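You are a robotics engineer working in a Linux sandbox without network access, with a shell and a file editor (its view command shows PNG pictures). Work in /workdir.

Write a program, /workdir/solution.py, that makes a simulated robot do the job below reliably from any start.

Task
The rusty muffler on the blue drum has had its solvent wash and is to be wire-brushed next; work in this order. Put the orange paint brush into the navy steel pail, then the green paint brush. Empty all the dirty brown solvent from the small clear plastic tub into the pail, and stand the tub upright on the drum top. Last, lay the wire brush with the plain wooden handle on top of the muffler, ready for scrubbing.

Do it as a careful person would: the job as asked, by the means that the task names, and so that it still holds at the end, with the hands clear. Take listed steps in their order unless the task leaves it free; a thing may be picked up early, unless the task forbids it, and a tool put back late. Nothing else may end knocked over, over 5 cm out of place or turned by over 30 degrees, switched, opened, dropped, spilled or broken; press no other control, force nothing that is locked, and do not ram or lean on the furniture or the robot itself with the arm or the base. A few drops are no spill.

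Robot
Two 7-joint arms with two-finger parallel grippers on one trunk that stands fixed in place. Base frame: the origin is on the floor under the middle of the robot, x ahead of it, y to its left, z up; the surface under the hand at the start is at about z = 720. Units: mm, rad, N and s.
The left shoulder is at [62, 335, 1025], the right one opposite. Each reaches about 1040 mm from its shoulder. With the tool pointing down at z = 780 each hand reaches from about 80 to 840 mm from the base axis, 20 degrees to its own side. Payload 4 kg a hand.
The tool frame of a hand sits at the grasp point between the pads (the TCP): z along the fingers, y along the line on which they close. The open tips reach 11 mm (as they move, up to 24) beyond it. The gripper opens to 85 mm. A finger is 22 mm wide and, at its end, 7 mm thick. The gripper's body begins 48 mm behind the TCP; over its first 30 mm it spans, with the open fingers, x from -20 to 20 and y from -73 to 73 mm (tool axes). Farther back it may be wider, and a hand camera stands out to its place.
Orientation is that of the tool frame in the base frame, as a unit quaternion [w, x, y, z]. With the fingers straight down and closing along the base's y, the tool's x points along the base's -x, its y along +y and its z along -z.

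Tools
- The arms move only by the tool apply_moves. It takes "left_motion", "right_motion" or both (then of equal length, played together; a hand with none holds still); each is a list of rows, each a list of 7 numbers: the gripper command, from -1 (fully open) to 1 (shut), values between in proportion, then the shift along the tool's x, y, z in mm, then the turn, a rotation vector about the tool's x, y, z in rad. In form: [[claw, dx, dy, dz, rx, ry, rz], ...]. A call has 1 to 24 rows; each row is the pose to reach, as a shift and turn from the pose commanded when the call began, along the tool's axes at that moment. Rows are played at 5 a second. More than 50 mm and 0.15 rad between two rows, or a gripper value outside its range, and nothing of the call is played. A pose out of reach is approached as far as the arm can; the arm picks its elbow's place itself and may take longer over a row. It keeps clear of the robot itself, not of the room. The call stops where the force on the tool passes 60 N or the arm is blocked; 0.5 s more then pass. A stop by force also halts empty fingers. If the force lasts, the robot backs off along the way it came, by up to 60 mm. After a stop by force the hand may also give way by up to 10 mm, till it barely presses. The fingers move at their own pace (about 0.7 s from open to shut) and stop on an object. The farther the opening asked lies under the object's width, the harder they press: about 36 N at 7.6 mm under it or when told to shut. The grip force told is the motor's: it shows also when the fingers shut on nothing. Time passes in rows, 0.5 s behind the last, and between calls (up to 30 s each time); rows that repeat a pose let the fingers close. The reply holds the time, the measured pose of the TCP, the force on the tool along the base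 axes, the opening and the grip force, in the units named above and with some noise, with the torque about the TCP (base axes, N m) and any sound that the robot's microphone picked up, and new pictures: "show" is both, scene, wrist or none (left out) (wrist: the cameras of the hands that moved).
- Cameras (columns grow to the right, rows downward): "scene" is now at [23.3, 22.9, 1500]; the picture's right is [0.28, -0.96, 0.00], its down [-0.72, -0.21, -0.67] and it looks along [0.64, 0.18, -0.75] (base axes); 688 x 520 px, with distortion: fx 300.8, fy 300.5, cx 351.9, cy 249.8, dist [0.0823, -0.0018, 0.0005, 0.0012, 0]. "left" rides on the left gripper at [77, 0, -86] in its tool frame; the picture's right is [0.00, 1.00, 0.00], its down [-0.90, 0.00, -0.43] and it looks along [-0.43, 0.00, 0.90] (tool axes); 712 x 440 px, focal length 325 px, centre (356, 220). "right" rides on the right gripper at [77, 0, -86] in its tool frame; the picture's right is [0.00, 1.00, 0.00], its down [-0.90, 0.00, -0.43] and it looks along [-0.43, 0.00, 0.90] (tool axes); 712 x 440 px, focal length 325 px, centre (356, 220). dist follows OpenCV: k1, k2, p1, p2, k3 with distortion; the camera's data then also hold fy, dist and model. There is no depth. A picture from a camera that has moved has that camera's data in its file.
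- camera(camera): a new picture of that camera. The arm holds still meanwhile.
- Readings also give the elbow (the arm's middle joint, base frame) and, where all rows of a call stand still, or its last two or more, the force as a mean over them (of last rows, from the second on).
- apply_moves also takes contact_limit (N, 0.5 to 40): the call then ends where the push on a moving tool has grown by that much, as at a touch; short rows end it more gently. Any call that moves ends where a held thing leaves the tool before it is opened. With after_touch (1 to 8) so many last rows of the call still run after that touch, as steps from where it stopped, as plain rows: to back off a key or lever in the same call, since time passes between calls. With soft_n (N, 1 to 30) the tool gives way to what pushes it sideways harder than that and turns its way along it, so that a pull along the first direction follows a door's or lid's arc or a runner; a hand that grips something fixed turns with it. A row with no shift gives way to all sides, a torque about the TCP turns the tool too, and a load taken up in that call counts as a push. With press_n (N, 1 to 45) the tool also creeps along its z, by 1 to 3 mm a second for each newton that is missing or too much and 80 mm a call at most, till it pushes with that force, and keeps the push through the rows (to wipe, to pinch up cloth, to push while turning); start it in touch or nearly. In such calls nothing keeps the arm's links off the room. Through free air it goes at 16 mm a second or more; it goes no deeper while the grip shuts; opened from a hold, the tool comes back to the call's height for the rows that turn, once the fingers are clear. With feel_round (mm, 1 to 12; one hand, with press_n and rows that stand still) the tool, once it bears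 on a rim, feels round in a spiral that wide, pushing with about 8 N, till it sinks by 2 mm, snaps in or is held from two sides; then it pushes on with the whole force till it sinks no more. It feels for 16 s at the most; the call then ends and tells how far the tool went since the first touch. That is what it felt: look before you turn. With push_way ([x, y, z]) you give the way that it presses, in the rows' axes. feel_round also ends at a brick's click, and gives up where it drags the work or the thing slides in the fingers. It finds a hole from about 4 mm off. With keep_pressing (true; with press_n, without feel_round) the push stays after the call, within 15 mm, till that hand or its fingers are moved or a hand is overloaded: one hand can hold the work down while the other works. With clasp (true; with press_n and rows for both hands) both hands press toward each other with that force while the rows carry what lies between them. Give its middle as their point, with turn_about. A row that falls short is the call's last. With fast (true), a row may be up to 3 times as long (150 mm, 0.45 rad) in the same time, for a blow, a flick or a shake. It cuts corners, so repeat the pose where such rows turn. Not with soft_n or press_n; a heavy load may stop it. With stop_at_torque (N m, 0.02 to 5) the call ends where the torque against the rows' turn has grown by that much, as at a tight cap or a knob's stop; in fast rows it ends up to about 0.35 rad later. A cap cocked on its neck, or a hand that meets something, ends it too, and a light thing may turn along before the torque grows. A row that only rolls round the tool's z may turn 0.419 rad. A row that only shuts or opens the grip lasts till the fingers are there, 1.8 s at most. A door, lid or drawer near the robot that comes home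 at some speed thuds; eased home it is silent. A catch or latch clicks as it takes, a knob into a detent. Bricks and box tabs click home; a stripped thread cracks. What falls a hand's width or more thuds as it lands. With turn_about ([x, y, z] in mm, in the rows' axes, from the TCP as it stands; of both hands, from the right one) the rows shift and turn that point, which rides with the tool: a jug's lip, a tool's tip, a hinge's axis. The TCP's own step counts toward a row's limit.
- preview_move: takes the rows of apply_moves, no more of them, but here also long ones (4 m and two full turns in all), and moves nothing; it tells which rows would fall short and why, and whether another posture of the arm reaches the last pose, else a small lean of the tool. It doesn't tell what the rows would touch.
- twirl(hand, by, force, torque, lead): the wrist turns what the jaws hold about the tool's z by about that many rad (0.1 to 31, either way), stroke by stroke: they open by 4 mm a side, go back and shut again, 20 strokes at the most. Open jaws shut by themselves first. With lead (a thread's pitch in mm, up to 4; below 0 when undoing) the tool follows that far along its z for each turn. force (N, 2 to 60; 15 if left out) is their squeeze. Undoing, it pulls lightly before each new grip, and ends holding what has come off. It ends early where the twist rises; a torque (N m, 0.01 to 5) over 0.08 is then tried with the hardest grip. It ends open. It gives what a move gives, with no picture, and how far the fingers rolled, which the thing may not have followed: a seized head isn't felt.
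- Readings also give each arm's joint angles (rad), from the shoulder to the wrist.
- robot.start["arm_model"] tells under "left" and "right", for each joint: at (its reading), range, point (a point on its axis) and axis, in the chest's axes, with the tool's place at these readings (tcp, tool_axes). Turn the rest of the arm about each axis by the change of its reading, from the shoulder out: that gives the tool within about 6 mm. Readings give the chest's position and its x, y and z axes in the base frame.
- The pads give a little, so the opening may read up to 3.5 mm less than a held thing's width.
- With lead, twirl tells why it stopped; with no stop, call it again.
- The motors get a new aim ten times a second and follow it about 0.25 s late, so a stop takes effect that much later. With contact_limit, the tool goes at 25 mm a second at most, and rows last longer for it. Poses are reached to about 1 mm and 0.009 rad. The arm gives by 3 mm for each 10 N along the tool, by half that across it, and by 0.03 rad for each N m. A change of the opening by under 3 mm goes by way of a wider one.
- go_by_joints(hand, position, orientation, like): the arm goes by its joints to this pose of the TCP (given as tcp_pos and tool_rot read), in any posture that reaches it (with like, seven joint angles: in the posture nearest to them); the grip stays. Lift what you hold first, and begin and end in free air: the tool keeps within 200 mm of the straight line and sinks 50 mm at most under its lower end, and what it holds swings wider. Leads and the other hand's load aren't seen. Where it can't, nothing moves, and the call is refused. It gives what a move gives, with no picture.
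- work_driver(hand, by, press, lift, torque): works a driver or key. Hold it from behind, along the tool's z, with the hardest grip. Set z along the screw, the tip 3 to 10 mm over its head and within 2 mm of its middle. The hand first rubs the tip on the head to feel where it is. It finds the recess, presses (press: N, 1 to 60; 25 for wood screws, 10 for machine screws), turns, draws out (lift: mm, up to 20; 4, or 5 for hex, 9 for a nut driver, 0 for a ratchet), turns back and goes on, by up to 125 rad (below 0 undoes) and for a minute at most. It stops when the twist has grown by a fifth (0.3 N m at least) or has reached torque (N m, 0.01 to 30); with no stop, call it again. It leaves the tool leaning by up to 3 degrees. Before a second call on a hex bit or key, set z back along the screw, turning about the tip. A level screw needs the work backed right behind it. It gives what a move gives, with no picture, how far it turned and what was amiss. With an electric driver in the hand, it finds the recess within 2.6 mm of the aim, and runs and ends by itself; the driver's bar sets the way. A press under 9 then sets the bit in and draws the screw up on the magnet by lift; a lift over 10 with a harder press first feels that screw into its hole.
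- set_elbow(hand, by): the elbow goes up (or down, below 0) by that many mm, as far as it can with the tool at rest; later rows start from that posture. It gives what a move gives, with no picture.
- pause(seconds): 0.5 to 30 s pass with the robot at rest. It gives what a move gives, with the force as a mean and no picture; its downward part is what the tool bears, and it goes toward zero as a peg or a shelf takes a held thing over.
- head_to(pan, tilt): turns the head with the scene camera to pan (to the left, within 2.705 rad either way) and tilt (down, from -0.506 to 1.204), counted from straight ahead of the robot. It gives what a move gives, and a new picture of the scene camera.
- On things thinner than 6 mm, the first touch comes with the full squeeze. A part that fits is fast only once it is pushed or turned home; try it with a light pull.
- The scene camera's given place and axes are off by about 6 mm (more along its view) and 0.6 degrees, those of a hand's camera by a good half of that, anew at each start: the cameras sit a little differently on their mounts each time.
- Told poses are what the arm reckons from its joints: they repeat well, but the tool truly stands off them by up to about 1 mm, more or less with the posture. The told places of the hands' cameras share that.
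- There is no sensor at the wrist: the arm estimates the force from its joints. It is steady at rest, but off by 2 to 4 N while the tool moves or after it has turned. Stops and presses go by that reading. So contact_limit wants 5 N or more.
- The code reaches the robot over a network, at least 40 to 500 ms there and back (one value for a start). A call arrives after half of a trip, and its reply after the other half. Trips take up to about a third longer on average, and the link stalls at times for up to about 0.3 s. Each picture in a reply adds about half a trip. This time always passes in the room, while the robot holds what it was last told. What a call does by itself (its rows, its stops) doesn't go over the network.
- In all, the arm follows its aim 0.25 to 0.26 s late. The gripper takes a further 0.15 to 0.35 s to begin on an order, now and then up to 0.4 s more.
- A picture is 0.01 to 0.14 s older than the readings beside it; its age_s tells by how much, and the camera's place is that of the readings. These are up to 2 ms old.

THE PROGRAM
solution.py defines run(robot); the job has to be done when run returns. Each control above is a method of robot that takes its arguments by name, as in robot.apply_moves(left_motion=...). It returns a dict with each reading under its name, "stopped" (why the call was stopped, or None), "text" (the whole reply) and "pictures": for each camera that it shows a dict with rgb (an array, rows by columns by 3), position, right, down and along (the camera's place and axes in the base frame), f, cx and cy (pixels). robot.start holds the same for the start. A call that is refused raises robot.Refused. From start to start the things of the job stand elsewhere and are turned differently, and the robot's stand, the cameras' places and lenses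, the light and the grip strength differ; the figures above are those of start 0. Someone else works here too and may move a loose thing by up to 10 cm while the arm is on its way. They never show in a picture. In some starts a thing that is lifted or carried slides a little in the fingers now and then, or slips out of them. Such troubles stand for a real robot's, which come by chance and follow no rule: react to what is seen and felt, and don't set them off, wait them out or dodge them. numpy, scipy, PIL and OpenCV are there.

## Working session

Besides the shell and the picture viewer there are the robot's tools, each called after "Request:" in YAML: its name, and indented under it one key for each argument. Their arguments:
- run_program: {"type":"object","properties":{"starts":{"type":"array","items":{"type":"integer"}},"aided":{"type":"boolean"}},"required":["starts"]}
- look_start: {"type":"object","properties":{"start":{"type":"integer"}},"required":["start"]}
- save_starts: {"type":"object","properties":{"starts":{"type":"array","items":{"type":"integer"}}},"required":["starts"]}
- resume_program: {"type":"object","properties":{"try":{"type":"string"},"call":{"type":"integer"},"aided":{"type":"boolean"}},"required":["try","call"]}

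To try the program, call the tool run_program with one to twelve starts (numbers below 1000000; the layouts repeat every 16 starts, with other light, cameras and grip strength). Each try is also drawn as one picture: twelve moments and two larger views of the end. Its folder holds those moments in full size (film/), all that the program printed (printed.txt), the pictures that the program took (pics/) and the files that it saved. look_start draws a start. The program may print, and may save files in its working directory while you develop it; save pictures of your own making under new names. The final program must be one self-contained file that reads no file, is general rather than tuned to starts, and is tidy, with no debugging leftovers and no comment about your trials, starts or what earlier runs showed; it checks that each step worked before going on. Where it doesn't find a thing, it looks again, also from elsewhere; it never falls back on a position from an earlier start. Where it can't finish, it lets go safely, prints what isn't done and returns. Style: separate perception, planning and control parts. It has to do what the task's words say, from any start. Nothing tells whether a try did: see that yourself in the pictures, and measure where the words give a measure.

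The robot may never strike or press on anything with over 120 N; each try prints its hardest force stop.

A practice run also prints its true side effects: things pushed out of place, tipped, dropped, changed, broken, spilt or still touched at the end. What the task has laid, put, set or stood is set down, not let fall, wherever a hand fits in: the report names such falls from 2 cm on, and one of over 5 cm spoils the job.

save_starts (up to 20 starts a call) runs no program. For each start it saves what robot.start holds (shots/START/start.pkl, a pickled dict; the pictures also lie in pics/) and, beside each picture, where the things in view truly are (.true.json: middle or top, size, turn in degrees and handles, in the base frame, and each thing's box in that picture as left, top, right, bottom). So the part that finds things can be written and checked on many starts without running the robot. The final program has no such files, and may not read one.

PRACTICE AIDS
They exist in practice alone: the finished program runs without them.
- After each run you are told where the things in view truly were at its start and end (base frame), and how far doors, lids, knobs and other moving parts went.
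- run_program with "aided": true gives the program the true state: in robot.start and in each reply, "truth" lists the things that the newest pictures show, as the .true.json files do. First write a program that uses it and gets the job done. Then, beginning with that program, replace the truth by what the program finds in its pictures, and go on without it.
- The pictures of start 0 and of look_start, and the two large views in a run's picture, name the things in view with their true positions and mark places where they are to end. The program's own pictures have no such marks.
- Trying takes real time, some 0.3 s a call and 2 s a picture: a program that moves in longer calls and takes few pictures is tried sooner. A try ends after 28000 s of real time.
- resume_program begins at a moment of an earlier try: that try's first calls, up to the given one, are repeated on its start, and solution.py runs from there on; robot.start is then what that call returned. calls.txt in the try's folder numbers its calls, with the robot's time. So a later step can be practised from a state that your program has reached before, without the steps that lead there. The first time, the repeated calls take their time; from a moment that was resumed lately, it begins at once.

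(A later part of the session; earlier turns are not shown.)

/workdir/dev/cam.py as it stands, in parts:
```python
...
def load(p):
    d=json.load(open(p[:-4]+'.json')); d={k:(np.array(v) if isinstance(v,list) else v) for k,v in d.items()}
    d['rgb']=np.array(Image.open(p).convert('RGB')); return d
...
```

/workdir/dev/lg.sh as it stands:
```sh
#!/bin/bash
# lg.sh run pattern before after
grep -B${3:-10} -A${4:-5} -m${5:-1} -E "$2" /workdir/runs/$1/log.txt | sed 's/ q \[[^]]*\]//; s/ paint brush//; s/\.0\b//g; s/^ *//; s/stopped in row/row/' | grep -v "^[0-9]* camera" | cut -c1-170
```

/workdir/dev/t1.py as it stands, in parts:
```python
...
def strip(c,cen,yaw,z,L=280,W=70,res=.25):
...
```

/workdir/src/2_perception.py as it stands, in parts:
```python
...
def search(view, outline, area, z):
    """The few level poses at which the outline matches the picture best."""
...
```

```bash
cd /workdir && cat src/5_job.py dev/trace.py
```

```text
# ======================================================================================
# The job
# ======================================================================================

ATTEMPTS = 6


class Job:
    def __init__(self, robot):
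        self.robot = robot
        self.hands = {side: Hand(robot, side) for side in ("left", "right")}
        self.arms = [hand.arm for hand in self.hands.values()]
        self.hand = self.hands["left"]  # the one at work
        self.parked = set()
        self.view = None                # the newest overview
        self.seen = {}                  # the newest pose of each outline
        self.doubtful = set()           # the outlines that may have moved since
        self.in_pail = {}               # the spheres of each brush in the pail, in the pail's frame
        self.tub_origin = None
        self.poured = False

    @property
    def other_hand(self):
        return self.hands["left" if self.hand.side == "right" else "right"]

    # ---- Looking

    def update(self, view, outline, least_in_sight=0.75):
        """Takes a thing's pose from a view, if it shows there."""
        pose = locate(view, outline, self.seen.get(outline), least_in_sight)
        if pose is None and outline in self.seen:
            pose = locate(view, outline, None, 0.75)
        if pose is not None:
            self.seen[outline] = pose if outline.period else shift(*pose[:3, 3])
            self.doubtful.discard(outline)
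        return pose is not None

    def head_view(self, point):
        sight = np.subtract(point, self.robot.start["pictures"]["scene"]["position"])
        tilt = min(np.arctan2(-sight[2], np.hypot(*sight[:2])), HEAD_TILT_LIMIT)
        reply = self.robot.head_to(pan=float(np.arctan2(sight[1], sight[0])), tilt=float(tilt))
        return View(reply["pictures"]["scene"])

    def view_of(self, hand, point, distance, turns=(0, -30, 30, -60, 60)):
        """Takes the empty hand to where it sees a point, and looks."""
        yaws = hand.arm.bearing_to(shift(*point)) + np.array(turns)
        self.begin(view_options(hand.arm, point, distance, yaws), "there is no view of the place")
        hand.open_to(FULL_OPENING)
        self.view = hand.look()
        return self.view

    def views_for(self, outline):
        """The newest overview, then views of where a thing was last seen, then views from all over its area."""
        if self.view:
            yield self.view
        x0, x1, y0, y1 = outline.area
        if outline not in self.seen:
            self.update(self.head_view(((x0 + x1) / 2, (y0 + y1) / 2, BENCH_Z)), outline)
        places = [self.seen[outline][:3, 3]] * 2 if outline in self.seen else []
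        places += [(x0 + (x1 - x0) * x, y0 + (y1 - y0) * y, outline.z)
                   for x, y in ((0.45, 0.3), (0.45, 0.7), (0.3, 0.5), (0.6, 0.5))]
        for count, place in enumerate(places):
            hand = self.hands["left" if place[1] > 200 else "right"]
            yield self.view_of(hand, place, *((380, (0, -25, 25)) if count % 2 == 0 else (440, (-45, 45, 20))))

    def pose_of(self, outline):
        """A thing's pose. It is looked for if that is unknown or in doubt."""
        if outline in self.doubtful or outline not in self.seen:
            if not any(self.update(view, outline) for view in self.views_for(outline)):
                raise Failure(f"the {outline.name} can't be found")
        return self.seen[outline]

    def watch(self, outline):
        """Renews a thing's pose with both hands where they are."""
        cameras = self.hand.look, self.other_hand.look, lambda: self.head_view(self.seen[outline][:3, 3])
        if not any(self.update(look(), outline, least_in_sight=0.25) for look in cameras):
            raise Setback(f"the {outline.name} is out of sight")
        return self.seen[outline]

    def around(self, outline):
        """The spheres of the other things that lie about."""
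        return np.vstack([np.zeros((0, 4))] + [placed(self.seen[other], spheres) for other, spheres in SHAPES.items()
                                               if other is not outline and other in self.seen])

    def calibrate(self, hand):
        """Finds how the hand's camera sits, from views of the bench from several sides."""
        side = np.sign(hand.arm.shoulder[1])
        views = []
        for x, aside, yaw, pitch in ((480, 260, -80, 0), (480, 20, -30, 10), (580, 240, 30, 15), (570, 40, 80, 0)):
            pose = viewpoint((x, 110 + side * aside, BENCH_Z), side * yaw, pitch, 400)
            self.begin([Option(hand.arm, [at_height(pose, SAFE_Z)] * 2)], "there is no view of the bench")
            views.append(hand.look())
        hand.correction = mount_correction(views)
        for view in views:
            view.pose = view.told if hand.correction is None else view.told @ hand.correction
        return views

    def survey(self):
        self.update(View(self.robot.start["pictures"]["scene"]), DRUM)
        views = [view for hand in self.hands.values() for view in self.calibrate(hand)]
        for outline in (PAIL, *OUTLINES.values()):
            any(self.update(view, outline) for view in views[::-1])

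    def survey_drum(self):
        self.view_of(self.hands["right"], self.pose_of(DRUM)[:3, 3] + [-80, -95, 0], 450, (0, -15))
        self.update(self.view, DRUM, least_in_sight=0.3)
        self.doubtful |= {outline for outline in (MUFFLER, WIRE_BRUSH, TUB if self.poured else SOLVENT)
                          if not self.update(self.view, outline)}

    # ---- Moving

    def park(self, hand):
        """Takes a hand out of the other's way, to where its camera overlooks the bench."""
        if hand not in self.parked:
            side = np.sign(hand.arm.shoulder[1])
            pose = shift(400, 80 + 540 * side, 1140) @ pointing(90 * side, -8)
            hand.swing(pose, hand.arm.postures(pose)[0])
            hand.open_to(FULL_OPENING)
            self.parked.add(hand)

    def begin(self, options, complaint):
        """Chooses an option, and takes its empty hand to the second pose of the path."""
        option = best_from_any_posture(options)
        if option is None:
            raise Setback(complaint)
        self.hand = self.hands[option.arm.side]
        self.park(self.other_hand)
        self.parked.discard(self.hand)
        self.hand.swing(option.path[0], option.joints)
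        if not close_to(*option.path[:2], 1, 1):
            self.hand.move(option.path[1])
        return option.choice

    def close_in(self, outline, grasp, opening):
        """Brings the open fingers round a thing, with a fresh look before each stage and after the last."""
        hand = self.hand
        hand.open_to(opening)
        for stage in ("hover", "touch", "trim"):
            pose = locate(hand.look(), outline, self.seen[outline], least_in_sight=0.2)
            if pose is None or not close_to(pose, self.seen[outline], *((40, 15) if stage == "hover" else (12, 8))):
                raise Setback(f"the {outline.name} isn't where it was")
            self.seen[outline] = pose
            if stage == "hover":
                hand.move(backed_off(pose @ grasp, 45), pace=STEADY)
            elif not close_to(hand.pose, pose @ grasp, 2.5, 2) and hand.feel_to(pose @ grasp) > 5:
                raise Setback(f"the fingers met something at the {outline.name}")

    def bring(self, target, options_for):
        """Takes the held thing over a target, and after it if it has moved. Gives the poses to finish with."""
        for _ in range(ATTEMPTS):
            planned_for = self.seen[target]
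            way = self.hand.best(options_for(planned_for))
            self.hand.move(*way.path[:1 - len(way.choice)], pace=STEADY)
            if close_to(self.watch(target), planned_for, 20, 10):
                return way.choice
        raise Setback(f"the {target.name} doesn't stay in place")

    def stand_down(self):
        """Sets down what is held, frees the fingers and takes the hand up. All that was seen is then in doubt."""
        hand = self.hand
        if hand.holding:
            try:
                hand.put_back()
            except Setback:
                if hand.holding:
                    hand.feel_to(at_height(hand.pose, BENCH_Z + PINCH_DEPTH))
        hand.open_to(hand.asked_opening or min(hand.free_opening, hand.opening + 16))
        hand.rise()
        self.view, self.doubtful = None, set(self.seen) - {DRUM}

    def achieve(self, act, is_done):
        """Tries a step until a look shows that it is done."""
        for _ in range(ATTEMPTS):
            try:
                act()
                reason = "the result doesn't show"
            except Setback as setback:
                reason = setback
                self.stand_down()
            if is_done():
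                return
            self.doubtful = set(self.seen) - {DRUM}
            print(f"Trying again: {reason}.")
        raise Failure(reason)

    # ---- The paint brushes

    def inside(self):
        return np.vstack([np.zeros((0, 4)), *self.in_pail.values()])

    def put_brush(self, brush):
        outline = OUTLINES[brush]
        pail, drum = self.pose_of(PAIL), self.pose_of(DRUM)
        options = brush_pick_options(self.arms, brush, self.pose_of(outline), pail, drum, self.inside(),
                                     self.around(outline))
        grasp = self.begin(options, "no hand can take it to the pail")
        hand = self.hand
        self.close_in(outline, grasp, BRUSH_OPENING)
        hand.grip(8, 34)
        grasp = shift(x=(inverse(self.seen[outline]) @ hand.pose)[0, 3] - grasp[0, 3]) @ grasp
        hand.move(shift(z=40) @ hand.pose, pace=GENTLE)
        finishes = brush_finishes(brush, grasp, self.inside())
        finish = self.bring(PAIL, lambda pail: brush_carry_options(hand.arm, hand.pose @ inverse(grasp), grasp,
                                                                   pail, finishes))
        hand.move(self.seen[PAIL] @ finish[0], pace=GENTLE)
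        for pose in finish[1:-1]:
            pail = self.seen[PAIL]
            if hand.feel_to(pail @ pose) > 15:
                raise Setback("it met something on the way into the pail")
            self.update(hand.look(), PAIL, least_in_sight=0.25)
            if not close_to(self.seen[PAIL], pail, 20, 1):
                raise Setback("the pail has moved")
        hand.feel_to(self.seen[PAIL] @ finish[-1])
        hand.let_go(BRUSH_RELEASE)

    def brush_is_in(self, brush):
        self.view_of(self.hand, self.seen[PAIL][:3, 3], 300, range(0, 360, 60))
        self.doubtful.add(PAIL)
        pail = self.pose_of(PAIL)
        heading = heading_in_pail(self.view, brush, pail)
        if heading is not None:
            self.in_pail[brush] = placed(turn(z=heading) @ brush.rest(), brush.spheres())
            self.seen.pop(OUTLINES[brush], None)
        return heading is not None

    # ---- The tub

    def top(self):
        """The height that the tub has to keep above, over the pail."""
        return PAIL_RIM_Z + self.inside()[:, 2:].sum(1).max(initial=10)

    def tub_stands(self, arm, hold):
        return tub_stand_options(arm, self.tub_origin, hold.grasp, self.seen[DRUM], self.around(TUB), self.top())

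    def take_tub(self):
        pail = self.pose_of(PAIL)
        self.survey_drum()
        outline = TUB if self.poured else SOLVENT
        self.pose_of(MUFFLER)
        grips = tub_grip_options(self.arms, self.pose_of(outline), self.top(), self.around(TUB))
        options = followed_by(grips, lambda grip: self.tub_stands(grip.arm, grip.choice) if self.poured
                              else pour_options(grip.arm, grip.choice, pail, self.top()))
        hold = self.begin(options, "no hand can take the tub where it has to go")
        self.close_in(outline, hold.grasp, TUB_OPENING)
        self.hand.grip(1.2, 8)
        if self.tub_origin is None:
            self.tub_origin = self.seen[outline]
        lifted, away = tub_lift_path(self.hand.pose, self.top())
        self.hand.move(lifted, pace=GENTLE)
        self.hand.move(away, pace=STEADY)
        return hold

    def pour(self, hold):
        hand = self.hand
        finish = self.bring(PAIL, lambda pail: pour_options(hand.arm, hold, pail, self.top()))
        path = [self.seen[PAIL] @ pose for pose in finish]
        hand.move(*path[:TILT_BEFORE_FLOW + 1], pace=STEADY)
        hand.move(*path[TILT_BEFORE_FLOW:-1], pace=POURING)
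        hand.move(path[-1], pace=STEADY)
        self.poured = True
        hand.wait(3)
        hand.look()
        hand.move(*path[::-1], pace=STEADY)

    def stand_tub(self, hold):
        hand = self.hand
        hand.move(hand.best(self.tub_stands(hand.arm, hold)).path[0], pace=STEADY)
        hand.look()
        way = hand.best(self.tub_stands(hand.arm, hold))
        hand.move(*way.path[:-1], pace=STEADY)
        self.seen[TUB] = way.choice
        hand.feel_to(shift(z=-10) @ way.path[-1])
        hand.let_go(TUB_OPENING)
        hand.move(backed_off(way.path[-1], 110), pace=STEADY)

    def empty_tub(self):
        hold = self.take_tub()
        if not self.poured:
            self.pour(hold)
        self.stand_tub(hold)

    def tub_is_done(self):
        if not self.poured:
            return False
        self.survey_drum()
        if self.update(self.view, SOLVENT):
            self.poured = False
        return self.poured and TUB not in self.doubtful

    # ---- The wire brush

    def lay_wire_brush(self):
        muffler = self.pose_of(MUFFLER)
        grips = wire_grip_options(self.arms, self.pose_of(WIRE_BRUSH), self.seen[DRUM], self.around(WIRE_BRUSH))
        options = followed_by(grips, lambda grip: wire_lay_options(grip.arm, grip.path[-1], grip.choice, muffler))
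        grasp = self.begin(options, "no hand can take it to the muffler")
        hand = self.hand
        self.close_in(WIRE_BRUSH, grasp, WIRE_OPENING)
        hand.grip(14, 36)
        above, rest = self.bring(MUFFLER, lambda muffler: wire_lay_options(hand.arm, hand.pose, grasp, muffler))
        hand.feel_to(self.seen[MUFFLER] @ shift(z=-10) @ rest)
        hand.let_go(WIRE_OPENING)

    def wire_brush_is_laid(self):
        self.view_of(self.hand, self.seen[MUFFLER][:3, 3], 380)
        self.doubtful.add(MUFFLER)
        top = self.pose_of(MUFFLER) @ shift(z=MUFFLER_TOP)
        brush = locate(self.view, WIRE_BRUSH, top)
        return brush is not None and apart(brush @ shift(x=WIRE_BALANCE), top)[0] < 60


def run(robot):
    job = Job(robot)
    steps = [(f"put the {brush.name} into the pail", partial(job.put_brush, brush), partial(job.brush_is_in, brush))
             for brush in (ORANGE, GREEN)]
    steps += [("empty the tub into the pail and stand it on the drum", job.empty_tub, job.tub_is_done),
              ("lay the wire brush on the muffler", job.lay_wire_brush, job.wire_brush_is_laid)]
    try:
        job.survey()
        while steps:
            job.achieve(*steps[0][1:])
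            steps.pop(0)
        print("Done.")
    except (Failure, robot.Refused) as failure:
        print(f"Stopped: {failure}. Not done: {'; '.join(step[0] for step in steps)}.")
    with suppress(Failure, robot.Refused):
        job.stand_down()


# ---- practice tracer
import time as _time, json as _json, traceback as _tb
_log=open('log.txt','w',buffering=1); _vw=open('views.jsonl','w',buffering=1); _S={'n':0,'truth':{}, 't':0}
def _L(*a): print(*a,file=_log)
def _P(p): return 'None' if p is None else f"[{p[0,3]:.1f} {p[1,3]:.1f} {p[2,3]:.1f} yaw {yaw_of(p):.1f} slope {np.degrees(np.arcsin(np.clip(-p[2,0],-1,1))):.1f}]"
class _R:
    def __init__(s,r): s.r=r; s.start=r.start; s.Refused=r.Refused; s.last=r.start
    def __getattr__(s,n):
        def f(**k):
            _S['n']+=1
            try: r=getattr(s.r,n)(**k)
            except s.r.Refused as e: _L(_S['n'],n,'REFUSED',e); raise
            h=k.get('hand') or ('left' if 'left_motion' in k else 'right')
            if n in('apply_moves','go_by_joints'):
                s.last=r
                snd=[l for l in r['text'].split('\n') if 'sound' in l or 'heard' in l]
                _L(_S['n'],r['time'],h[0].upper(),'J' if n[0]=='g' else ('F' if 'contact_limit' in k else 'M')+str(len(k[h+'_motion'])),r[h+'_tcp_pos'],'op',r[h+'_opening'],'f',r[h+'_ft_force'],'q',np.round(r[h+'_joint angles'],1).tolist(),('STOP '+r['stopped'][:90]) if r['stopped'] else '',*snd)
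                if 'contact_limit' in k and not r['stopped']:
                    o=[l for l in r['text'].split('\n') if not l.startswith(('left_','right_','time','chest','head')) and 'joints allow' not in l]
                    if o: _L('      text',o)
            else: _L(_S['n'],n,k)
            for t in r.get('truth') or []:
                v=(t['centre'],t['yaw'],t['tilt'],t['foot_top_z'])
                if 'bolt' in t['name']: continue
                if _S['truth'].get(t['name'],v)!=v:
                    ex=''
                    for h in('left','right'):
                        d=np.array(t['centre'])-s.last[h+'_tcp_pos']
                        if np.linalg.norm(d)<110: ex='  in hand '+str(Rotation.from_quat(np.roll(s.last[h+'_tool_rot'],-1)).inv().apply(d).round().astype(int).tolist())
                    _L('      T',t['name'],*v,ex)
                _S['truth'][t['name']]=v
            for c,p in (r.get('pictures') or {}).items():
                print(_json.dumps({'call':_S['n'],'cam':c,'pos':list(map(float,p['position'])),'opening':s.last.get(c+'_opening'),'tcp':s.last.get(c+'_tcp_pos'),'rot':s.last.get(c+'_tool_rot'),'truth':r.get('truth'),'where':[x.name for x in _tb.extract_stack() if 'solution' in x.filename][2:-1]}),file=_vw)
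            return r
        return f
def _wrap(name,show):
    g=globals(); o=g[name]
    def w(*a,**k):
        t=_time.process_time(); r=o(*a,**k); _L('   >',name,show(a,r),f'{_time.process_time()-t:.1f}s'); return r
    g[name]=w
def _q(v,o,p):
    if p is None: return ''
    f=fit(v,o,p); return f' {f[2]:.2f}/{f[1]:.2f}'
_wrap('locate',lambda a,r:a[1].name+' '+_P(r)+_q(a[0],a[1],r if r is not None else (a[2] if len(a)>2 else None)))
_wrap('mount_correction',lambda a,r:'None' if r is None else _json.dumps(np.r_[r[:3,3],np.degrees(Rotation.from_matrix(r[:3,:3]).as_rotvec())].round(3).tolist()))
_wrap('cheapest',lambda a,r:f'{len(a[0])} '+('None' if r is None else f'{r.arm.side} cost {r.cost:.2f}+{r.arm.path_costs([r.joints],np.array([r.path]))[0]:.2f} end {_P(r.path[-1])}'))
for _n in ('heading_in_pail','held_pose','solvent_left'):
    if _n in globals(): _wrap(_n,lambda a,r:_P(r) if isinstance(r,np.ndarray) else str(r))
_si=Setback.__init__
def _si2(s,*a): _L('   !! SETBACK',*a); _si(s,*a)
Setback.__init__=_si2
_run=run
def run(robot):
    t=_time.time()
    try: _run(_R(robot))
    finally: _L('real',round(_time.time()-t))
```

```bash
cd /workdir && for i in 1 2 3 4 5 6 7 8 9 10 11 12; do echo "== $i"; grep -n "SETBACK\|REFUSED\|^real" runs/009_start$i/log.txt | cut -c1-140; done; ls runs/009_start5
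```

```text
== 1
100:   !! SETBACK the green paint brush isn't where it was
286:real 1296
== 2
238:   !! SETBACK the wire brush isn't where it was
290:real 1406
== 3
52:   !! SETBACK the orange paint brush isn't where it was
155:   !! SETBACK it slipped out of the fingers
357:real 1499
== 4
232:   !! SETBACK the wire brush isn't where it was
292:real 1363
== 5
244:   !! SETBACK it slipped out of the fingers
249:129 go_by_joints REFUSED it found no way there; nothing moved
306:real 1355
== 6
232:   !! SETBACK the wire brush isn't where it was
263:   !! SETBACK the wire brush isn't where it was
321:real 1471
== 7
282:real 1342
== 8
52:   !! SETBACK the orange paint brush isn't where it was
290:real 1329
== 9
106:   !! SETBACK the green paint brush isn't where it was
265:   !! SETBACK the wire brush isn't where it was
316:real 1418
== 10
75:   !! SETBACK it slipped out of the fingers
285:   !! SETBACK the wire brush isn't where it was
337:real 1431
== 11
102:   !! SETBACK it slipped out of the fingers
293:real 1421
== 12
245:real 1240
calls.txt
film
film.png
log.txt
pics
printed.txt
solution.py
views.jsonl
```

```bash
cd /workdir && dev/lg.sh 009_start5 "slipped" 22 30 2 | tail -70
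```

```text
> locate muffler [921.2 90.7 754.5 yaw 23.7 slope -0] 0.85/0.99 0.0s
> locate wire brush [757.2 -110.2 720 yaw 62.6 slope -0] 0.85/0.86 0.0s
> locate tub [945 -107.2 720 yaw 0.9 slope -0] 0.80/1.00 0.0s
> locate tub of solvent None 0.39/1.00 0.1s
> locate tub of solvent None 0.1s
> cheapest 2000 right cost 0.00+0.09 end [870.2 43.7 817.9 yaw 42.6 slope -45] 0.3s
116 288.9 R J [701.3, -218, 1030.1] op 85.2 f [1.3, 0.1, -1.3] 
117 290.9 R M6 [712, -197.1, 864] op 85.2 f [0.9, -0.9, -0.3] 
118 292.4 R M2 [712, -197.4, 864] op 56.4 f [0.3, -0.5, -1.8] 
> locate wire brush [759.6 -104.6 720 yaw 62.5 slope -0] 0.95/1.00 0.0s
120 294.2 R M4 [731.5, -159, 799.7] op 56.4 f [1, -0.9, -1.7] 
> locate wire brush [759.6 -104.1 720 yaw 62.4 slope -0] 0.78/0.90 0.1s
122 297.7 R F9 [743.1, -137.2, 754.4] op 56.4 f [-0.2, 0.6, 0] 
> locate wire brush [760.1 -103.7 720 yaw 62.5 slope -0] 0.72/0.72 0.0s
124 299.7 R M2 [742.8, -137.3, 754.1] op 25.2 f [-0.8, 0, -0.1] 
125 300.8 R M2 [742.8, -137.3, 754.1] op 25.2 f [-0.5, 0.1, -0.2] 
> cheapest 25 right cost 0.00+0.06 end [869.8 44.1 817.9 yaw 42.2 slope -45] 0.0s
126 303.6 R M17 [780.2, -78.9, 864] op 0 f [-1.2, 0.2, -0.1] STOP row 11 (right hand): the held thing left the tool; the commanded pose is now th
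T wooden wire brush [760, -128, 752] 46 89 [719, 785] 
!! SETBACK it slipped out of the fingers
127 305.1 R M2 [781, -82.9, 863.6] op 16.1 f [0.2, -0.6, 0.8] 
> cheapest 4 right cost 0.00+0.02 end [781 -82.9 1030 yaw 56.1 slope -45] 0.0s
128 307 R M6 [780.5, -83.2, 1030.4] op 16.1 f [-0.3, 0, 0.1] 
> cheapest 35 right cost 0.90+0.01 end [740.6 102.2 973 yaw -3.6 slope -42] 0.0s
129 go_by_joints REFUSED it found no way there; nothing moved
130 310.9 R M13 [741.4, 102.5, 1029.6] op 16.1 f [-0.3, 0.1, -0.4] 
131 312 R M2 [740.2, 101.8, 972.5] op 16.1 f [0.4, 0.3, 0.2] 
132 313.9 R M2 [740.4, 102.3, 973] op 84.7 f [-0.9, -0.8, 0.2] 
> locate muffler [918.6 90 754.5 yaw 22.1 slope -0] 0.66/0.95 0.1s
> locate wire brush None 0.22/1.00 0.1s
> locate muffler [918.5 89.9 754.5 yaw 22.2 slope -0] 0.66/0.95 0.1s
> locate wire brush None 0.17/0.80 0.1s
> locate wire brush None 0.3s
> cheapest 60 right cost 0.00+0.00 end [701.1 -123.2 996.9 yaw 18.3 slope -15] 0.0s
> cheapest 4 right cost 0.00+0.62 end [740.4 102.3 1030 yaw -4 slope -42] 0.0s
134 316.3 R M2 [740.2, 102.3, 1029.3] op 84.7 f [-0.5, 0.4, -0.2] 
135 320.1 R J [700.5, -123.3, 1029.6] op 84.7 f [-3.2, -0.4, 0.9] 
136 321.2 R M2 [701.3, -122.9, 997.8] op 84.7 f [-3.5, -0.2, 0.9] 
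> locate wire brush None 0.13/1.00 0.1s
> locate wire brush None 0.3s
> cheapest 60 right cost 0.00+0.00 end [710.1 -143.1 1056.9 yaw 38.3 slope -15] 0.0s
> cheapest 4 right cost 0.00+0.00 end [701.3 -122.9 1030 yaw 18.3 slope -14.7] 0.0s
138 323.2 R M2 [701.4, -123, 1030] op 84.7 f [-2.8, -0.4, -0.6] 
139 325.2 R J [710.1, -143, 1056.5] op 84.7 f [-0.9, -0.3, 0.3] 
> locate wire brush None 0.20/1.00 0.1s
> locate wire brush None 0.3s
> cheapest 45 right cost 0.50+0.01 end [735.7 -105.6 971.4 yaw -10.7 slope -30] 0.0s
```

```bash
cd /workdir && ls runs/009_start5/pics | tail -20; cat dev/lib.py; cat dev/mont.py dev/crop.py
```

```text
148_right.json
148_right.png
150_right.json
150_right.png
153_right.json
153_right.png
164_right.json
164_right.png
168_right.json
168_right.png
171_right.json
171_right.png
175_right.json
175_right.png
180_left.json
180_left.png
185_right.json
185_right.png
189_right.json
189_right.png
import glob,json,pickle,time,sys
from cam import load
exec(''.join(open(f).read() for f in sorted(glob.glob('/workdir/src/*.py'))))
np.set_printoptions(precision=1,suppress=True,linewidth=170)
def true_poses(things):
    o={}
    for t in things:
        x,y,z=t['centre'];n=t['name'];T=shift(x,y,0)@turn(z=t['yaw'])
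        if 'orange' in n:o[OUTLINES[ORANGE]]=T@shift(-13.5,0,z)
        if 'green' in n:o[OUTLINES[GREEN]]=T@shift(-6,0,z)
        if 'pail' in n:o[PAIL]=shift(x,y,PAIL_RIM_Z)
        if 'tub' in n:o[SOLVENT]=o[TUB]=T@turn(z=90)@shift(z=z-29)
        if 'wire' in n:o[WIRE_BRUSH]=T@shift(z=z-18)
        if 'muff' in n:o[MUFFLER]=T@turn(z=66)@shift(4,-47,754.5)@turn(z=24);o[DRUM]=shift(x+31,y-36,DRUM_RIM_Z)
    return o
def start_truth(n):
    return true_poses([t for c in('scene','left','right') for t in json.load(open(f'/workdir/shots/{n%16}/pics/000_{c}.true.json'))['things']])
def err(o,p,t):
    if p is None: return 'None'
    d=inverse(t)@p
    return f"({d[0,3]:.1f},{d[1,3]:.1f},{wrapped(yaw_of(d),o.period) if o.period else 0:.1f})"
def draw(v,items,mask=True):
    im=v.rgb.copy()
    if mask: cv2.drawContours(im,cv2.findContours(v.free,cv2.RETR_LIST,cv2.CHAIN_APPROX_NONE)[0],-1,(255,0,255),1)
    for o,p in items:
        if p is not None:
            for u,w in v.pixels(carry(p,o.edges[:,:3])): cv2.circle(im,(int(u*16),int(w*16)),16,(255,0,0) if o is not OUTLINES[ORANGE] else (0,255,255),-1,cv2.LINE_AA,4)
    return im
import os,re
def run_views(run):
    """[(file, meta)] of a run's pictures after the start"""
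    fs=sorted(f for f in glob.glob(f'/workdir/runs/{run}/pics/*.png') if not os.path.basename(f).startswith('000_'))
    ms=[json.loads(l) for l in open(f'/workdir/runs/{run}/views.jsonl')]
    assert len(fs)==len(ms),(len(fs),len(ms))
    return list(zip(fs,ms))
def run_corr(run):
    c=[json.loads(m) for m in re.findall(r'mount_correction (\[.*\])',open(f'/workdir/runs/{run}/log.txt').read())]
    return dict(zip(('left','right'),c))
def C6(c): return shift(*c[:3])@turn(*c[3:6])
def view_from(run,f,m,corr=None):
    corr=corr or run_corr(run)
    return View(load(f),C6(corr[m['cam']]) if m['cam'] in corr else np.eye(4),m['opening'])
def sheet(ims,cols,path,sc=1.0):
    h=max(i.shape[0] for i in ims);w=max(i.shape[1] for i in ims)
    M=np.zeros((h*((len(ims)+cols-1)//cols),w*cols,3),np.uint8)
    for k,i in enumerate(ims): M[k//cols*h:k//cols*h+i.shape[0],k%cols*w:k%cols*w+i.shape[1]]=i
    cv2.imwrite(path,cv2.resize(M,None,fx=sc,fy=sc,interpolation=cv2.INTER_AREA if sc<1 else cv2.INTER_CUBIC)[...,::-1])
import sys
from PIL import Image, ImageDraw
out=sys.argv[1]; cols=int(sys.argv[2]); sc=float(sys.argv[3]); fs=sys.argv[4:]
ims=[Image.open(f).convert('RGB') for f in fs]
w=int(max(i.width for i in ims)*sc);h=int(max(i.height for i in ims)*sc)
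rows=(len(ims)+cols-1)//cols
M=Image.new('RGB',(w*cols,h*rows))
for k,i in enumerate(ims):
    j=i.resize((int(i.width*sc),int(i.height*sc)),Image.LANCZOS)
    ImageDraw.Draw(j).text((3,3),'/'.join(fs[k].split('/')[-3:]),fill=(255,255,0))
    M.paste(j,((k%cols)*w,(k//cols)*h))
M.save(out)
import sys
from PIL import Image, ImageDraw
# crop.py out scale  file x0 y0 x1 y1 ...
out=sys.argv[1]; sc=float(sys.argv[2]); a=sys.argv[3:]
ims=[]
while a:
    f=a[0]; b=list(map(int,a[1:5])); a=a[5:]
    i=Image.open(f).convert('RGB').crop(b); i=i.resize((int(i.width*sc),int(i.height*sc)),Image.BICUBIC)
    d=ImageDraw.Draw(i)
    for x in range((b[0]+19)//20*20,b[2],20): d.line([((x-b[0]+.5)*sc,0),((x-b[0]+.5)*sc,6)],fill='yellow'); d.text(((x-b[0])*sc-8,8),str(x),fill='yellow')
    for y in range((b[1]+19)//20*20,b[3],20): d.line([(0,(y-b[1]+.5)*sc),(6,(y-b[1]+.5)*sc)],fill='yellow'); d.text((8,(y-b[1])*sc-4),str(y),fill='yellow')
    ims.append(i)
M=Image.new('RGB',(sum(i.width for i in ims),max(i.height for i in ims)));x=0
for i in ims: M.paste(i,(x,0));x+=i.width
M.save(out)
```

```bash
cd /workdir && P=runs/009_start5/pics; python3 dev/mont.py /tmp/m.png 2 1 $P/153_right.png $P/164_right.png $P/168_right.png $P/171_right.png
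```

```text
(no output)
```

View /tmp/m.png

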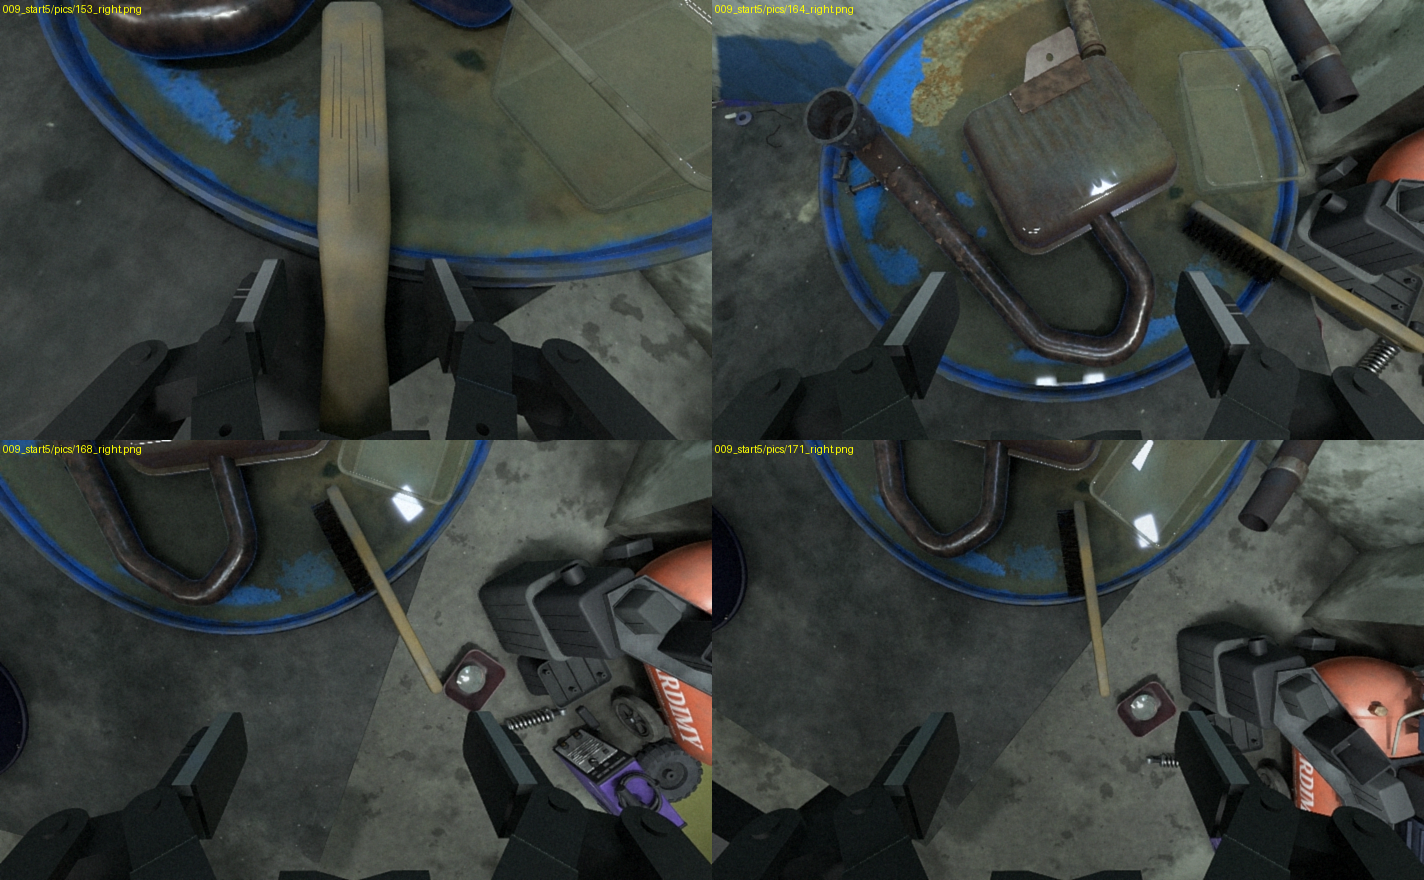

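```bash
cd /workdir && for r in 3 10 11; do echo "=== $r"; dev/lg.sh 009_start$r "slipped" 8 1; done; grep -l "slipped\|left the tool" runs/*/log.txt runs/*/printed.txt 2>/dev/null
```

```text
=== 3
77 213.8 L M2 [357.9, 0.3, 747.2] op 20.8 f [-0.5, -0.4, -0.3] 
T green [348, -9, 726] -136 0 [720, 733]   in hand [-3, 0, 25]
78 215 L M2 [357.9, 0.3, 747.2] op 20.8 f [-0.5, -0.4, -0.2] 
79 217.2 L M7 [357.7, 1.2, 787] op 20.8 f [-0.7, 0, -1.9] 
T green [347, -8, 766] -136 0 [759, 772]   in hand [-4, -1, 25]
> cheapest 19 left cost 0.63+0.88 end [410.7 430.4 833.8 yaw -165 slope -16] 0.1s
80 219.5 L M21 [357.8, 1.1, 872.4] op 0 f [-0.6, 0.1, -0.8] STOP row 8 (left hand): the held thing left the tool; the commanded pose is now the 
T green [366, -13, 726] -147 0 [720, 733] 
!! SETBACK it slipped out of the fingers
81 221.1 L M2 [357.5, 1.1, 871.8] op 16 f [-0.6, -0.3, -0.6] 
=== 10
> locate orange [547 -1.8 726 yaw -90.2 slope -0] 1.00/1.00 0.0s
37 92.6 L M2 [547.7, 2.3, 746.9] op 17.6 f [-0.8, -0.1, -2.1] 
T orange [549, -14, 726] -90 0 [720, 732]   in hand [-14, 1, 23]
38 93.7 L M2 [547.7, 2.3, 746.9] op 17.6 f [-0.7, -0.3, -1.9] 
T orange [549, -14, 726] -90 0 [720, 733]   in hand [-14, 1, 23]
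39 95.8 L M7 [547.5, 2.4, 786.3] op 0 f [-0.3, -1.7, -2.5] 
T orange [547, -7, 726] -88 0 [720, 733]   in hand [-2, 0, 61]
!! SETBACK it slipped out of the fingers
40 97.2 L M2 [547.6, 2.3, 786.3] op 15.8 f [0.3, -1.5, -2.7] 
=== 11
> locate green [344.8 -33.8 726 yaw -21 slope -0] 0.88/0.88 0.0s
53 153.6 L F8 [339.3, -31.6, 746.3] op 46.3 f [0, -1.8, 0.7] 
> locate green [346.7 -34.6 726 yaw -21 slope -0] 0.78/0.78 0.0s
55 155.9 L M2 [339.4, -31.6, 746.8] op 20.8 f [-0.1, -1.7, 0.8] 
56 157.2 L M2 [339.4, -31.6, 746.8] op 20.8 f [0, -1.7, 1] 
57 159.7 L M7 [340.3, -31.1, 786.3] op 0 f [0.2, -1.4, 0.1] STOP row 7 (left hand): the held thing left the tool; the commanded pose is now the 
T green [350, -33, 726] -22 0 [720, 733]   in hand [6, 2, 61]
!! SETBACK it slipped out of the fingers
58 161.7 L M2 [340.1, -30.9, 786] op 16.1 f [0.2, -1.6, 0.3] 
runs/008_start4/log.txt
runs/008_start5/log.txt
runs/009_start10/log.txt
runs/009_start11/log.txt
runs/009_start3/log.txt
runs/009_start5/log.txt
runs/005_start0/printed.txt
runs/008_start4/printed.txt
runs/008_start5/printed.txt
runs/009_start10/printed.txt
runs/009_start11/printed.txt
runs/009_start3/printed.txt
runs/009_start5/printed.txt
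```

```bash
cd /workdir && for r in 4 6; do echo "=== $r"; sed -n 48,90p runs/009_start$r/log.txt | sed 's/ q \[[^]]*\]//; s/ paint brush//; s/\.0\b//g; s/^ *//; s/stopped in row/row/' | grep -v "^[0-9]* camera" | cut -c1-150; done
```

```text
=== 4
> locate orange [477.8 94.1 726 yaw -93.3 slope -0] 1.00/1.00 0.0s
26 76.3 L F23 [477.9, 96.7, 746.3] op 46.5 f [-1.2, -0.9, -0.6] 
> locate orange [478.1 93.5 726 yaw -93.3 slope -0] 1.00/1.00 0.0s
28 78.5 L M2 [478, 96.6, 746.5] op 17.1 f [-1.3, -0.9, -0.5] 
T orange [477, 82, 726] -94 0 [720, 733]   in hand [-12, 0, 22]
29 79.7 L M2 [478, 96.6, 746.5] op 17.1 f [-1.2, -0.8, -0.3] 
30 81.9 L M7 [478.4, 96.9, 786.8] op 17.1 f [0.2, 0, 0.4] 
T orange [478, 82, 766] -94 0 [760, 773]   in hand [-12, 0, 23]
> cheapest 33 left cost 1.15+0.49 end [372.7 346.9 787.9 yaw 135 slope -14.9] 0.1s
31 86.2 L M17 [434.9, 197, 979.4] op 17.1 f [-1, -0.3, 0.8] 
T orange [438, 186, 957] -73 9 [935, 978]   in hand [-12, 0, 22]
32 90.3 L M17 [385.8, 334.5, 1002.2] op 17.1 f [-0.4, -3, 1.1] 
T orange [382, 338, 977] -45 48 [904, 1051]   in hand [-13, 0, 22]
> locate pail [377.6 342.8 869 yaw 0 slope -0] 0.41/0.50 0.0s
34 92 L M2 [386.2, 333.1, 1003.5] op 17.1 f [-0.5, -2.5, 0.5] 
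T orange [382, 337, 979] -45 48 [905, 1053]   in hand [-12, 0, 22]
35 97 L F16 [386.5, 334.1, 910.7] op 17.1 f [0.6, 0.4, -0.3] 
T orange [382, 338, 886] -45 48 [812, 960]   in hand [-12, 0, 23]
> locate pail [377.3 343.3 869 yaw 0 slope -0] 0.52/0.58 0.0s
37 101.1 L F11 [385.5, 335, 845.9] op 17.1 f [-0.2, 0.7, -1.5] 
T orange [381, 339, 821] -45 48 [748, 895]   in hand [-12, 0, 23]
T orange [382, 339, 821] -45 48 [748, 895]   in hand [-12, 0, 22]
> locate pail [378.3 342.6 869 yaw 0 slope -0] 0.30/0.30 0.0s
39 104.5 L F18 [383.2, 338.7, 818.8] op 17.1 f [0.5, -0.6, -0.8] STOP row 11 (left hand): the force on the tool changed by as much as was asked; the 
T orange [383, 339, 792] -45 38 [730, 855]   in hand [-12, 0, 24]
T navy steel pail [373, 348, 795] 103 0 [720, 870]   in hand [1, -1, 27]
40 106.5 L F17 [383.1, 339.1, 816] op 17.1 f [-1.5, 0.1, -0.3] STOP row 6 (left hand): the force on the tool changed by as much as was asked; the c
T orange [383, 339, 789] -45 38 [727, 851]   in hand [-12, 0, 24]
41 108.1 L M2 [382.6, 339.2, 816.1] op 33.9 f [-1.1, 0.1, 1.1] 
T orange [371, 346, 753] -43 16 [720, 785]   in hand [-15, -4, 63]
42 109.9 L M5 [390.4, 331.5, 838.5] op 33.9 f [0, -0.7, 0.3] 
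> cheapest 110 left cost 0.00+0.00 end [349.5 290 1065.9 yaw 61.3 slope -15] 0.0s
> cheapest 4 left cost 0.00+0.12 end [390.4 331.5 1030 yaw 135.2 slope -24.8] 0.0s
43 112.4 L M7 [390, 331.7, 1030.6] op 33.9 f [-0.2, -0.4, 0.8] 
44 116 L J [349.7, 289.8, 1065.5] op 33.9 f [1.4, 1.2, 1] 
45 118 L M2 [349.7, 289.8, 1065.6] op 84.8 f [1.6, 1.1, 1.3] 
> locate pail [373.7 346.7 869 yaw 0 slope -0] 1.00/1.00 0.0s
=== 6
26 73.8 L F23 [545.3, 50, 746.4] op 46.4 f [0.2, 1, 1.3] 
> locate orange [546.2 54.1 726 yaw 77.5 slope -0] 1.00/1.00 0.0s
28 75.7 L M2 [545.9, 49.7, 746.9] op 17.6 f [1.8, 0.3, 2.8] 
T orange [550, 66, 726] 78 0 [720, 733]   in hand [-14, 0, 23]
29 76.7 L M2 [545.8, 49.7, 746.8] op 17.6 f [1.8, 0.2, 3] 
30 78.8 L M7 [545.8, 50.4, 786.1] op 17.6 f [0.5, 1.5, 1.3] 
T orange [550, 67, 765] 78 0 [759, 772]   in hand [-15, 0, 23]
> cheapest 33 left cost 1.00+0.17 end [432.9 322.8 788.3 yaw -105 slope -14.9] 0.1s
31 82.7 L M15 [507.1, 150.2, 977.4] op 17.6 f [-0.1, 0.1, -0.9] 
T orange [510, 164, 955] 77 7 [938, 972]   in hand [-14, 0, 22]
32 86.3 L M15 [437.8, 340.3, 1002.8] op 17.3 f [0, 0.7, -1.4] 
T orange [436, 335, 977] 75 49 [902, 1052]   in hand [-13, 0, 23]
> locate pail [434.7 330 869 yaw 0 slope -0] 0.36/0.46 0.0s
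34 87.6 L M2 [437.2, 341.1, 1003.7] op 17.3 f [-0.3, 1.1, -0.5] 
T orange [436, 336, 978] 75 50 [902, 1053]   in hand [-13, 0, 23]
35 92.5 L F16 [437.9, 341.8, 912.2] op 17.3 f [1.1, 1.1, -1] 
T orange [436, 336, 886] 75 50 [811, 962]   in hand [-13, 0, 24]
> locate pail [434.4 330.4 869 yaw 0 slope -0] 0.50/0.56 0.0s
37 96.3 L F11 [437.2, 341.9, 846.9] op 17.3 f [0.9, -2.1, 0.5] 
T orange [435, 336, 821] 75 50 [746, 896]   in hand [-12, 1, 24]
> locate pail [434.5 330.7 869 yaw 0 slope -0] 0.48/0.50 0.0s
39 99.2 L F18 [436.5, 335.9, 823.5] op 17.3 f [-1.1, -0.7, 1] STOP row 10 (left hand): the force on the tool changed by as much as was asked; the 
T orange [436, 336, 797] 75 38 [734, 860]   in hand [-13, 1, 23]
T navy steel pail [435, 328, 795] -118 0 [720, 870]   in hand [-7, 0, 29]
40 101.1 L F19 [436.8, 335.1, 820.3] op 17.3 f [0.8, -0.5, -0.9] STOP row 6 (left hand): the force on the tool changed by as much as was asked; the c
T orange [437, 336, 794] 75 36 [734, 853]   in hand [-13, 0, 23]
T navy steel pail [435, 327, 795] -118 0 [720, 870]   in hand [-4, 0, 26]
41 102.6 L M2 [436.7, 335.2, 820.2] op 34.4 f [1.3, 0.5, 0.4] 
T orange [433, 327, 753] 75 17 [720, 786]   in hand [-23, 2, 64]
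42 104.2 L M5 [439.4, 345.8, 842.9] op 34.4 f [0.8, 1.7, 0.3] 
> cheapest 104 left cost 0.00+0.00 end [405.1 383 1065.9 yaw -60.7 slope -15] 0.0s
> cheapest 4 left cost 0.00+0.03 end [439.4 345.8 1030 yaw -104.9 slope -26.9] 0.0s
43 106.7 L M7 [439.6, 345.7, 1030.2] op 34.4 f [-0.5, 1.6, 0] 
44 109.1 L J [405.1, 383, 1066] op 34.4 f [1.6, -0.3, 0.9] 
45 110.8 L M2 [405, 383.2, 1065.8] op 85.1 f [1.2, 0, 0.5] 
> locate pail [434.3 326.7 869 yaw 0 slope -0] 1.00/1.00 0.0s
> heading_in_pail 72 0.0s
> cheapest 720 left cost 1.37+0.71 end [435.5 326.3 833.1 yaw 165 slope -16] 0.4s
```

```bash
cd /workdir && cat > dev/an.py <<'E'
import re,sys,glob,json,numpy as np
for f in sorted(sum((glob.glob(f'runs/{p}/log.txt') for p in sys.argv[1:]),[]),key=lambda s:(s[:8],int(re.search(r'start(\d+)',s)[1]))):
    n=int(re.search(r'start(\d+)',f)[1]); print('==',f.split('/')[1])
    last={t['name']:(t['centre'],t['yaw']) for c in('scene','left','right') for t in json.load(open(f'shots/{n%16}/pics/000_{c}.true.json'))['things']}
    op=85; call=0; held={}; tcp=None
    for l in open(f):
        m=re.match(r'(\d+) [\d.]+ [LR] \S+ (\[.*?\]) op (\S+)',l)
        if m:
            call=int(m[1]); op=float(m[3]); tcp=np.array(json.loads(m[2]))
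            if op>30 or op<.5: held={}
            if 'STOP' in l and 'force on the tool changed' not in l: print(' ',call,l[l.index('STOP'):][:80].strip())
        if 'SETBACK' in l: print(' ',call,l.strip())
        m=re.match(r'\s+T (.*?) (\[.*?\]) (\S+) (\S+) (\[.*?\])\s*(in hand (\[.*\]))?',l)
        if m:
            name,c,yaw=m[1],json.loads(m[2]),float(m[3])
            inh=m[7] and .5<op<30 and 'pail' not in name and 'muff' not in name
            if inh:
                h=np.array(json.loads(m[7]))
                if name in held and np.abs(h-held[name]).max()>3.5: print(' ',call,'SLIDE',name,held[name],h,'op',op); held[name]=h
                held.setdefault(name,h)
            elif name in last and np.linalg.norm(np.subtract(c,last[name][0]))>2.5 and (not m[7] or 'pail' in name or 'muff' in name):
                print(' ',call,'MOVED',name,last[name],c,yaw,'tcp dist',round(np.linalg.norm(tcp-last[name][0])))
            last[name]=(c,yaw)
E
python3 dev/an.py '008_*' '009_*' | cut -c1-150
```

```text
== 008_start1
  82 !! SETBACK the tub of solvent isn't where it was
  95 !! SETBACK the tub of solvent isn't where it was
  108 !! SETBACK the tub of solvent isn't where it was
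  121 !! SETBACK the tub of solvent isn't where it was
  134 !! SETBACK the tub of solvent isn't where it was
  147 !! SETBACK the tub of solvent isn't where it was
== 008_start2
  36 !! SETBACK the orange paint brush isn't where it was
== 008_start3
  58 !! SETBACK the green paint brush isn't where it was
  82 !! SETBACK the green paint brush isn't where it was
== 008_start4
  31 STOP stopped in row 7 (left hand): the held thing left the tool; the commanded p
  31 !! SETBACK it slipped out of the fingers
  89 !! SETBACK the green paint brush isn't where it was
  113 !! SETBACK the green paint brush isn't where it was
  137 !! SETBACK the green paint brush isn't where it was
  157 !! SETBACK the green paint brush isn't where it was
  181 !! SETBACK the green paint brush isn't where it was
  205 !! SETBACK the green paint brush isn't where it was
== 008_start5
  46 STOP stopped in row 2 (left hand): the held thing left the tool; the commanded p
  46 !! SETBACK it slipped out of the fingers
  120 MOVED orange paint brush ([466.0, 328.0, 753.0], -89.0) [469.0, 328.0, 753.0] -91.0 tcp dist 115
  123 SLIDE orange paint brush [-49  -4  83] [-34  -7  73] op 20.4
  148 !! SETBACK the tub of solvent isn't where it was
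  171 !! SETBACK the tub of solvent isn't where it was
  194 !! SETBACK the tub of solvent isn't where it was
  217 !! SETBACK the tub of solvent isn't where it was
  240 !! SETBACK the tub of solvent isn't where it was
  263 !! SETBACK the tub of solvent isn't where it was
== 008_start6
  31 !! SETBACK the orange paint brush isn't where it was
  57 !! SETBACK the orange paint brush isn't where it was
  83 !! SETBACK the orange paint brush isn't where it was
  109 !! SETBACK the orange paint brush isn't where it was
  135 !! SETBACK the orange paint brush isn't where it was
  161 !! SETBACK the orange paint brush isn't where it was
== 009_start1
  50 !! SETBACK the green paint brush isn't where it was
  52 MOVED green paint brush ([431.0, -29.0, 726.0], -89.0) [460.0, -36.0, 726.0] -87.0 tcp dist 308
== 009_start2
  118 !! SETBACK the wire brush isn't where it was
== 009_start3
  24 !! SETBACK the orange paint brush isn't where it was
  80 STOP stopped in row 8 (left hand): the held thing left the tool; the commanded p
  80 MOVED green paint brush ([347.0, -8.0, 766.0], -136.0) [366.0, -13.0, 726.0] -147.0 tcp dist 107
  80 !! SETBACK it slipped out of the fingers
  152 SLIDE clear plastic tub [-15 -48  17] [-19 -48  22] op 2.9
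== 009_start4
  39 MOVED navy steel pail ([376.0, 344.0, 795.0], 104.0) [373.0, 348.0, 795.0] 103.0 tcp dist 25
  90 SLIDE clear plastic tub [-11 -47  19] [-16 -47  24] op 2.8
  96 SLIDE clear plastic tub [-16 -47  24] [-14 -48  28] op 2.8
  103 SLIDE clear plastic tub [-14 -48  28] [-19 -47  33] op 2.8
  119 !! SETBACK the wire brush isn't where it was
  142 SLIDE wooden wire brush [10  0 33] [ 7  0 37] op 24.4
  144 SLIDE wooden wire brush [ 7  0 37] [13  0 38] op 24.4
== 009_start5
  39 MOVED navy steel pail ([466.0, 328.0, 795.0], -33.0) [467.0, 333.0, 795.0] -33.0 tcp dist 26
  63 SLIDE green paint brush [-3  0 22] [ 2  0 22] op 19.9
  106 SLIDE clear plastic tub [-11 -48  19] [-17 -48  24] op 2.9
  126 STOP stopped in row 11 (right hand): the held thing left the tool; the commanded
  126 MOVED wooden wire brush ([757.0, -110.0, 738.0], 62.0) [760.0, -128.0, 752.0] 46.0 tcp dist 132
  126 !! SETBACK it slipped out of the fingers
== 009_start6
  97 SLIDE clear plastic tub [-13 -49  19] [ -9 -47  25] op 2.9
  104 SLIDE clear plastic tub [ -9 -47  25] [-14 -49  29] op 2.9
  120 !! SETBACK the wire brush isn't where it was
  136 !! SETBACK the wire brush isn't where it was
== 009_start7
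== 009_start8
  24 !! SETBACK the orange paint brush isn't where it was
== 009_start9
  54 !! SETBACK the green paint brush isn't where it was
  112 SLIDE clear plastic tub [-13 -48  18] [-11 -48  23] op 2.8
  115 SLIDE clear plastic tub [-11 -48  23] [ -8 -48  33] op 2.8
  135 !! SETBACK the wire brush isn't where it was
== 009_start10
  39 !! SETBACK it slipped out of the fingers
  65 MOVED navy steel pail ([448.0, 253.0, 795.0], 94.0) [448.0, 250.0, 795.0] 94.0 tcp dist 8
  117 SLIDE clear plastic tub [-12 -49  19] [-18 -48  26] op 2.9
  131 SLIDE clear plastic tub [-18 -48  26] [-24 -48  32] op 2.9
  146 !! SETBACK the wire brush isn't where it was
  165 SLIDE wooden wire brush [11  0 33] [12  0 37] op 24.5
== 009_start11
  30 SLIDE orange paint brush [-12  -1  22] [-12   0  26] op 17.2
  57 STOP stopped in row 7 (left hand): the held thing left the tool; the commanded p
  57 !! SETBACK it slipped out of the fingers
  81 SLIDE green paint brush [-5  0 23] [-1  1 22] op 20.3
  124 SLIDE clear plastic tub [-12 -47  20] [-15 -48  24] op 2.9
== 009_start12
```

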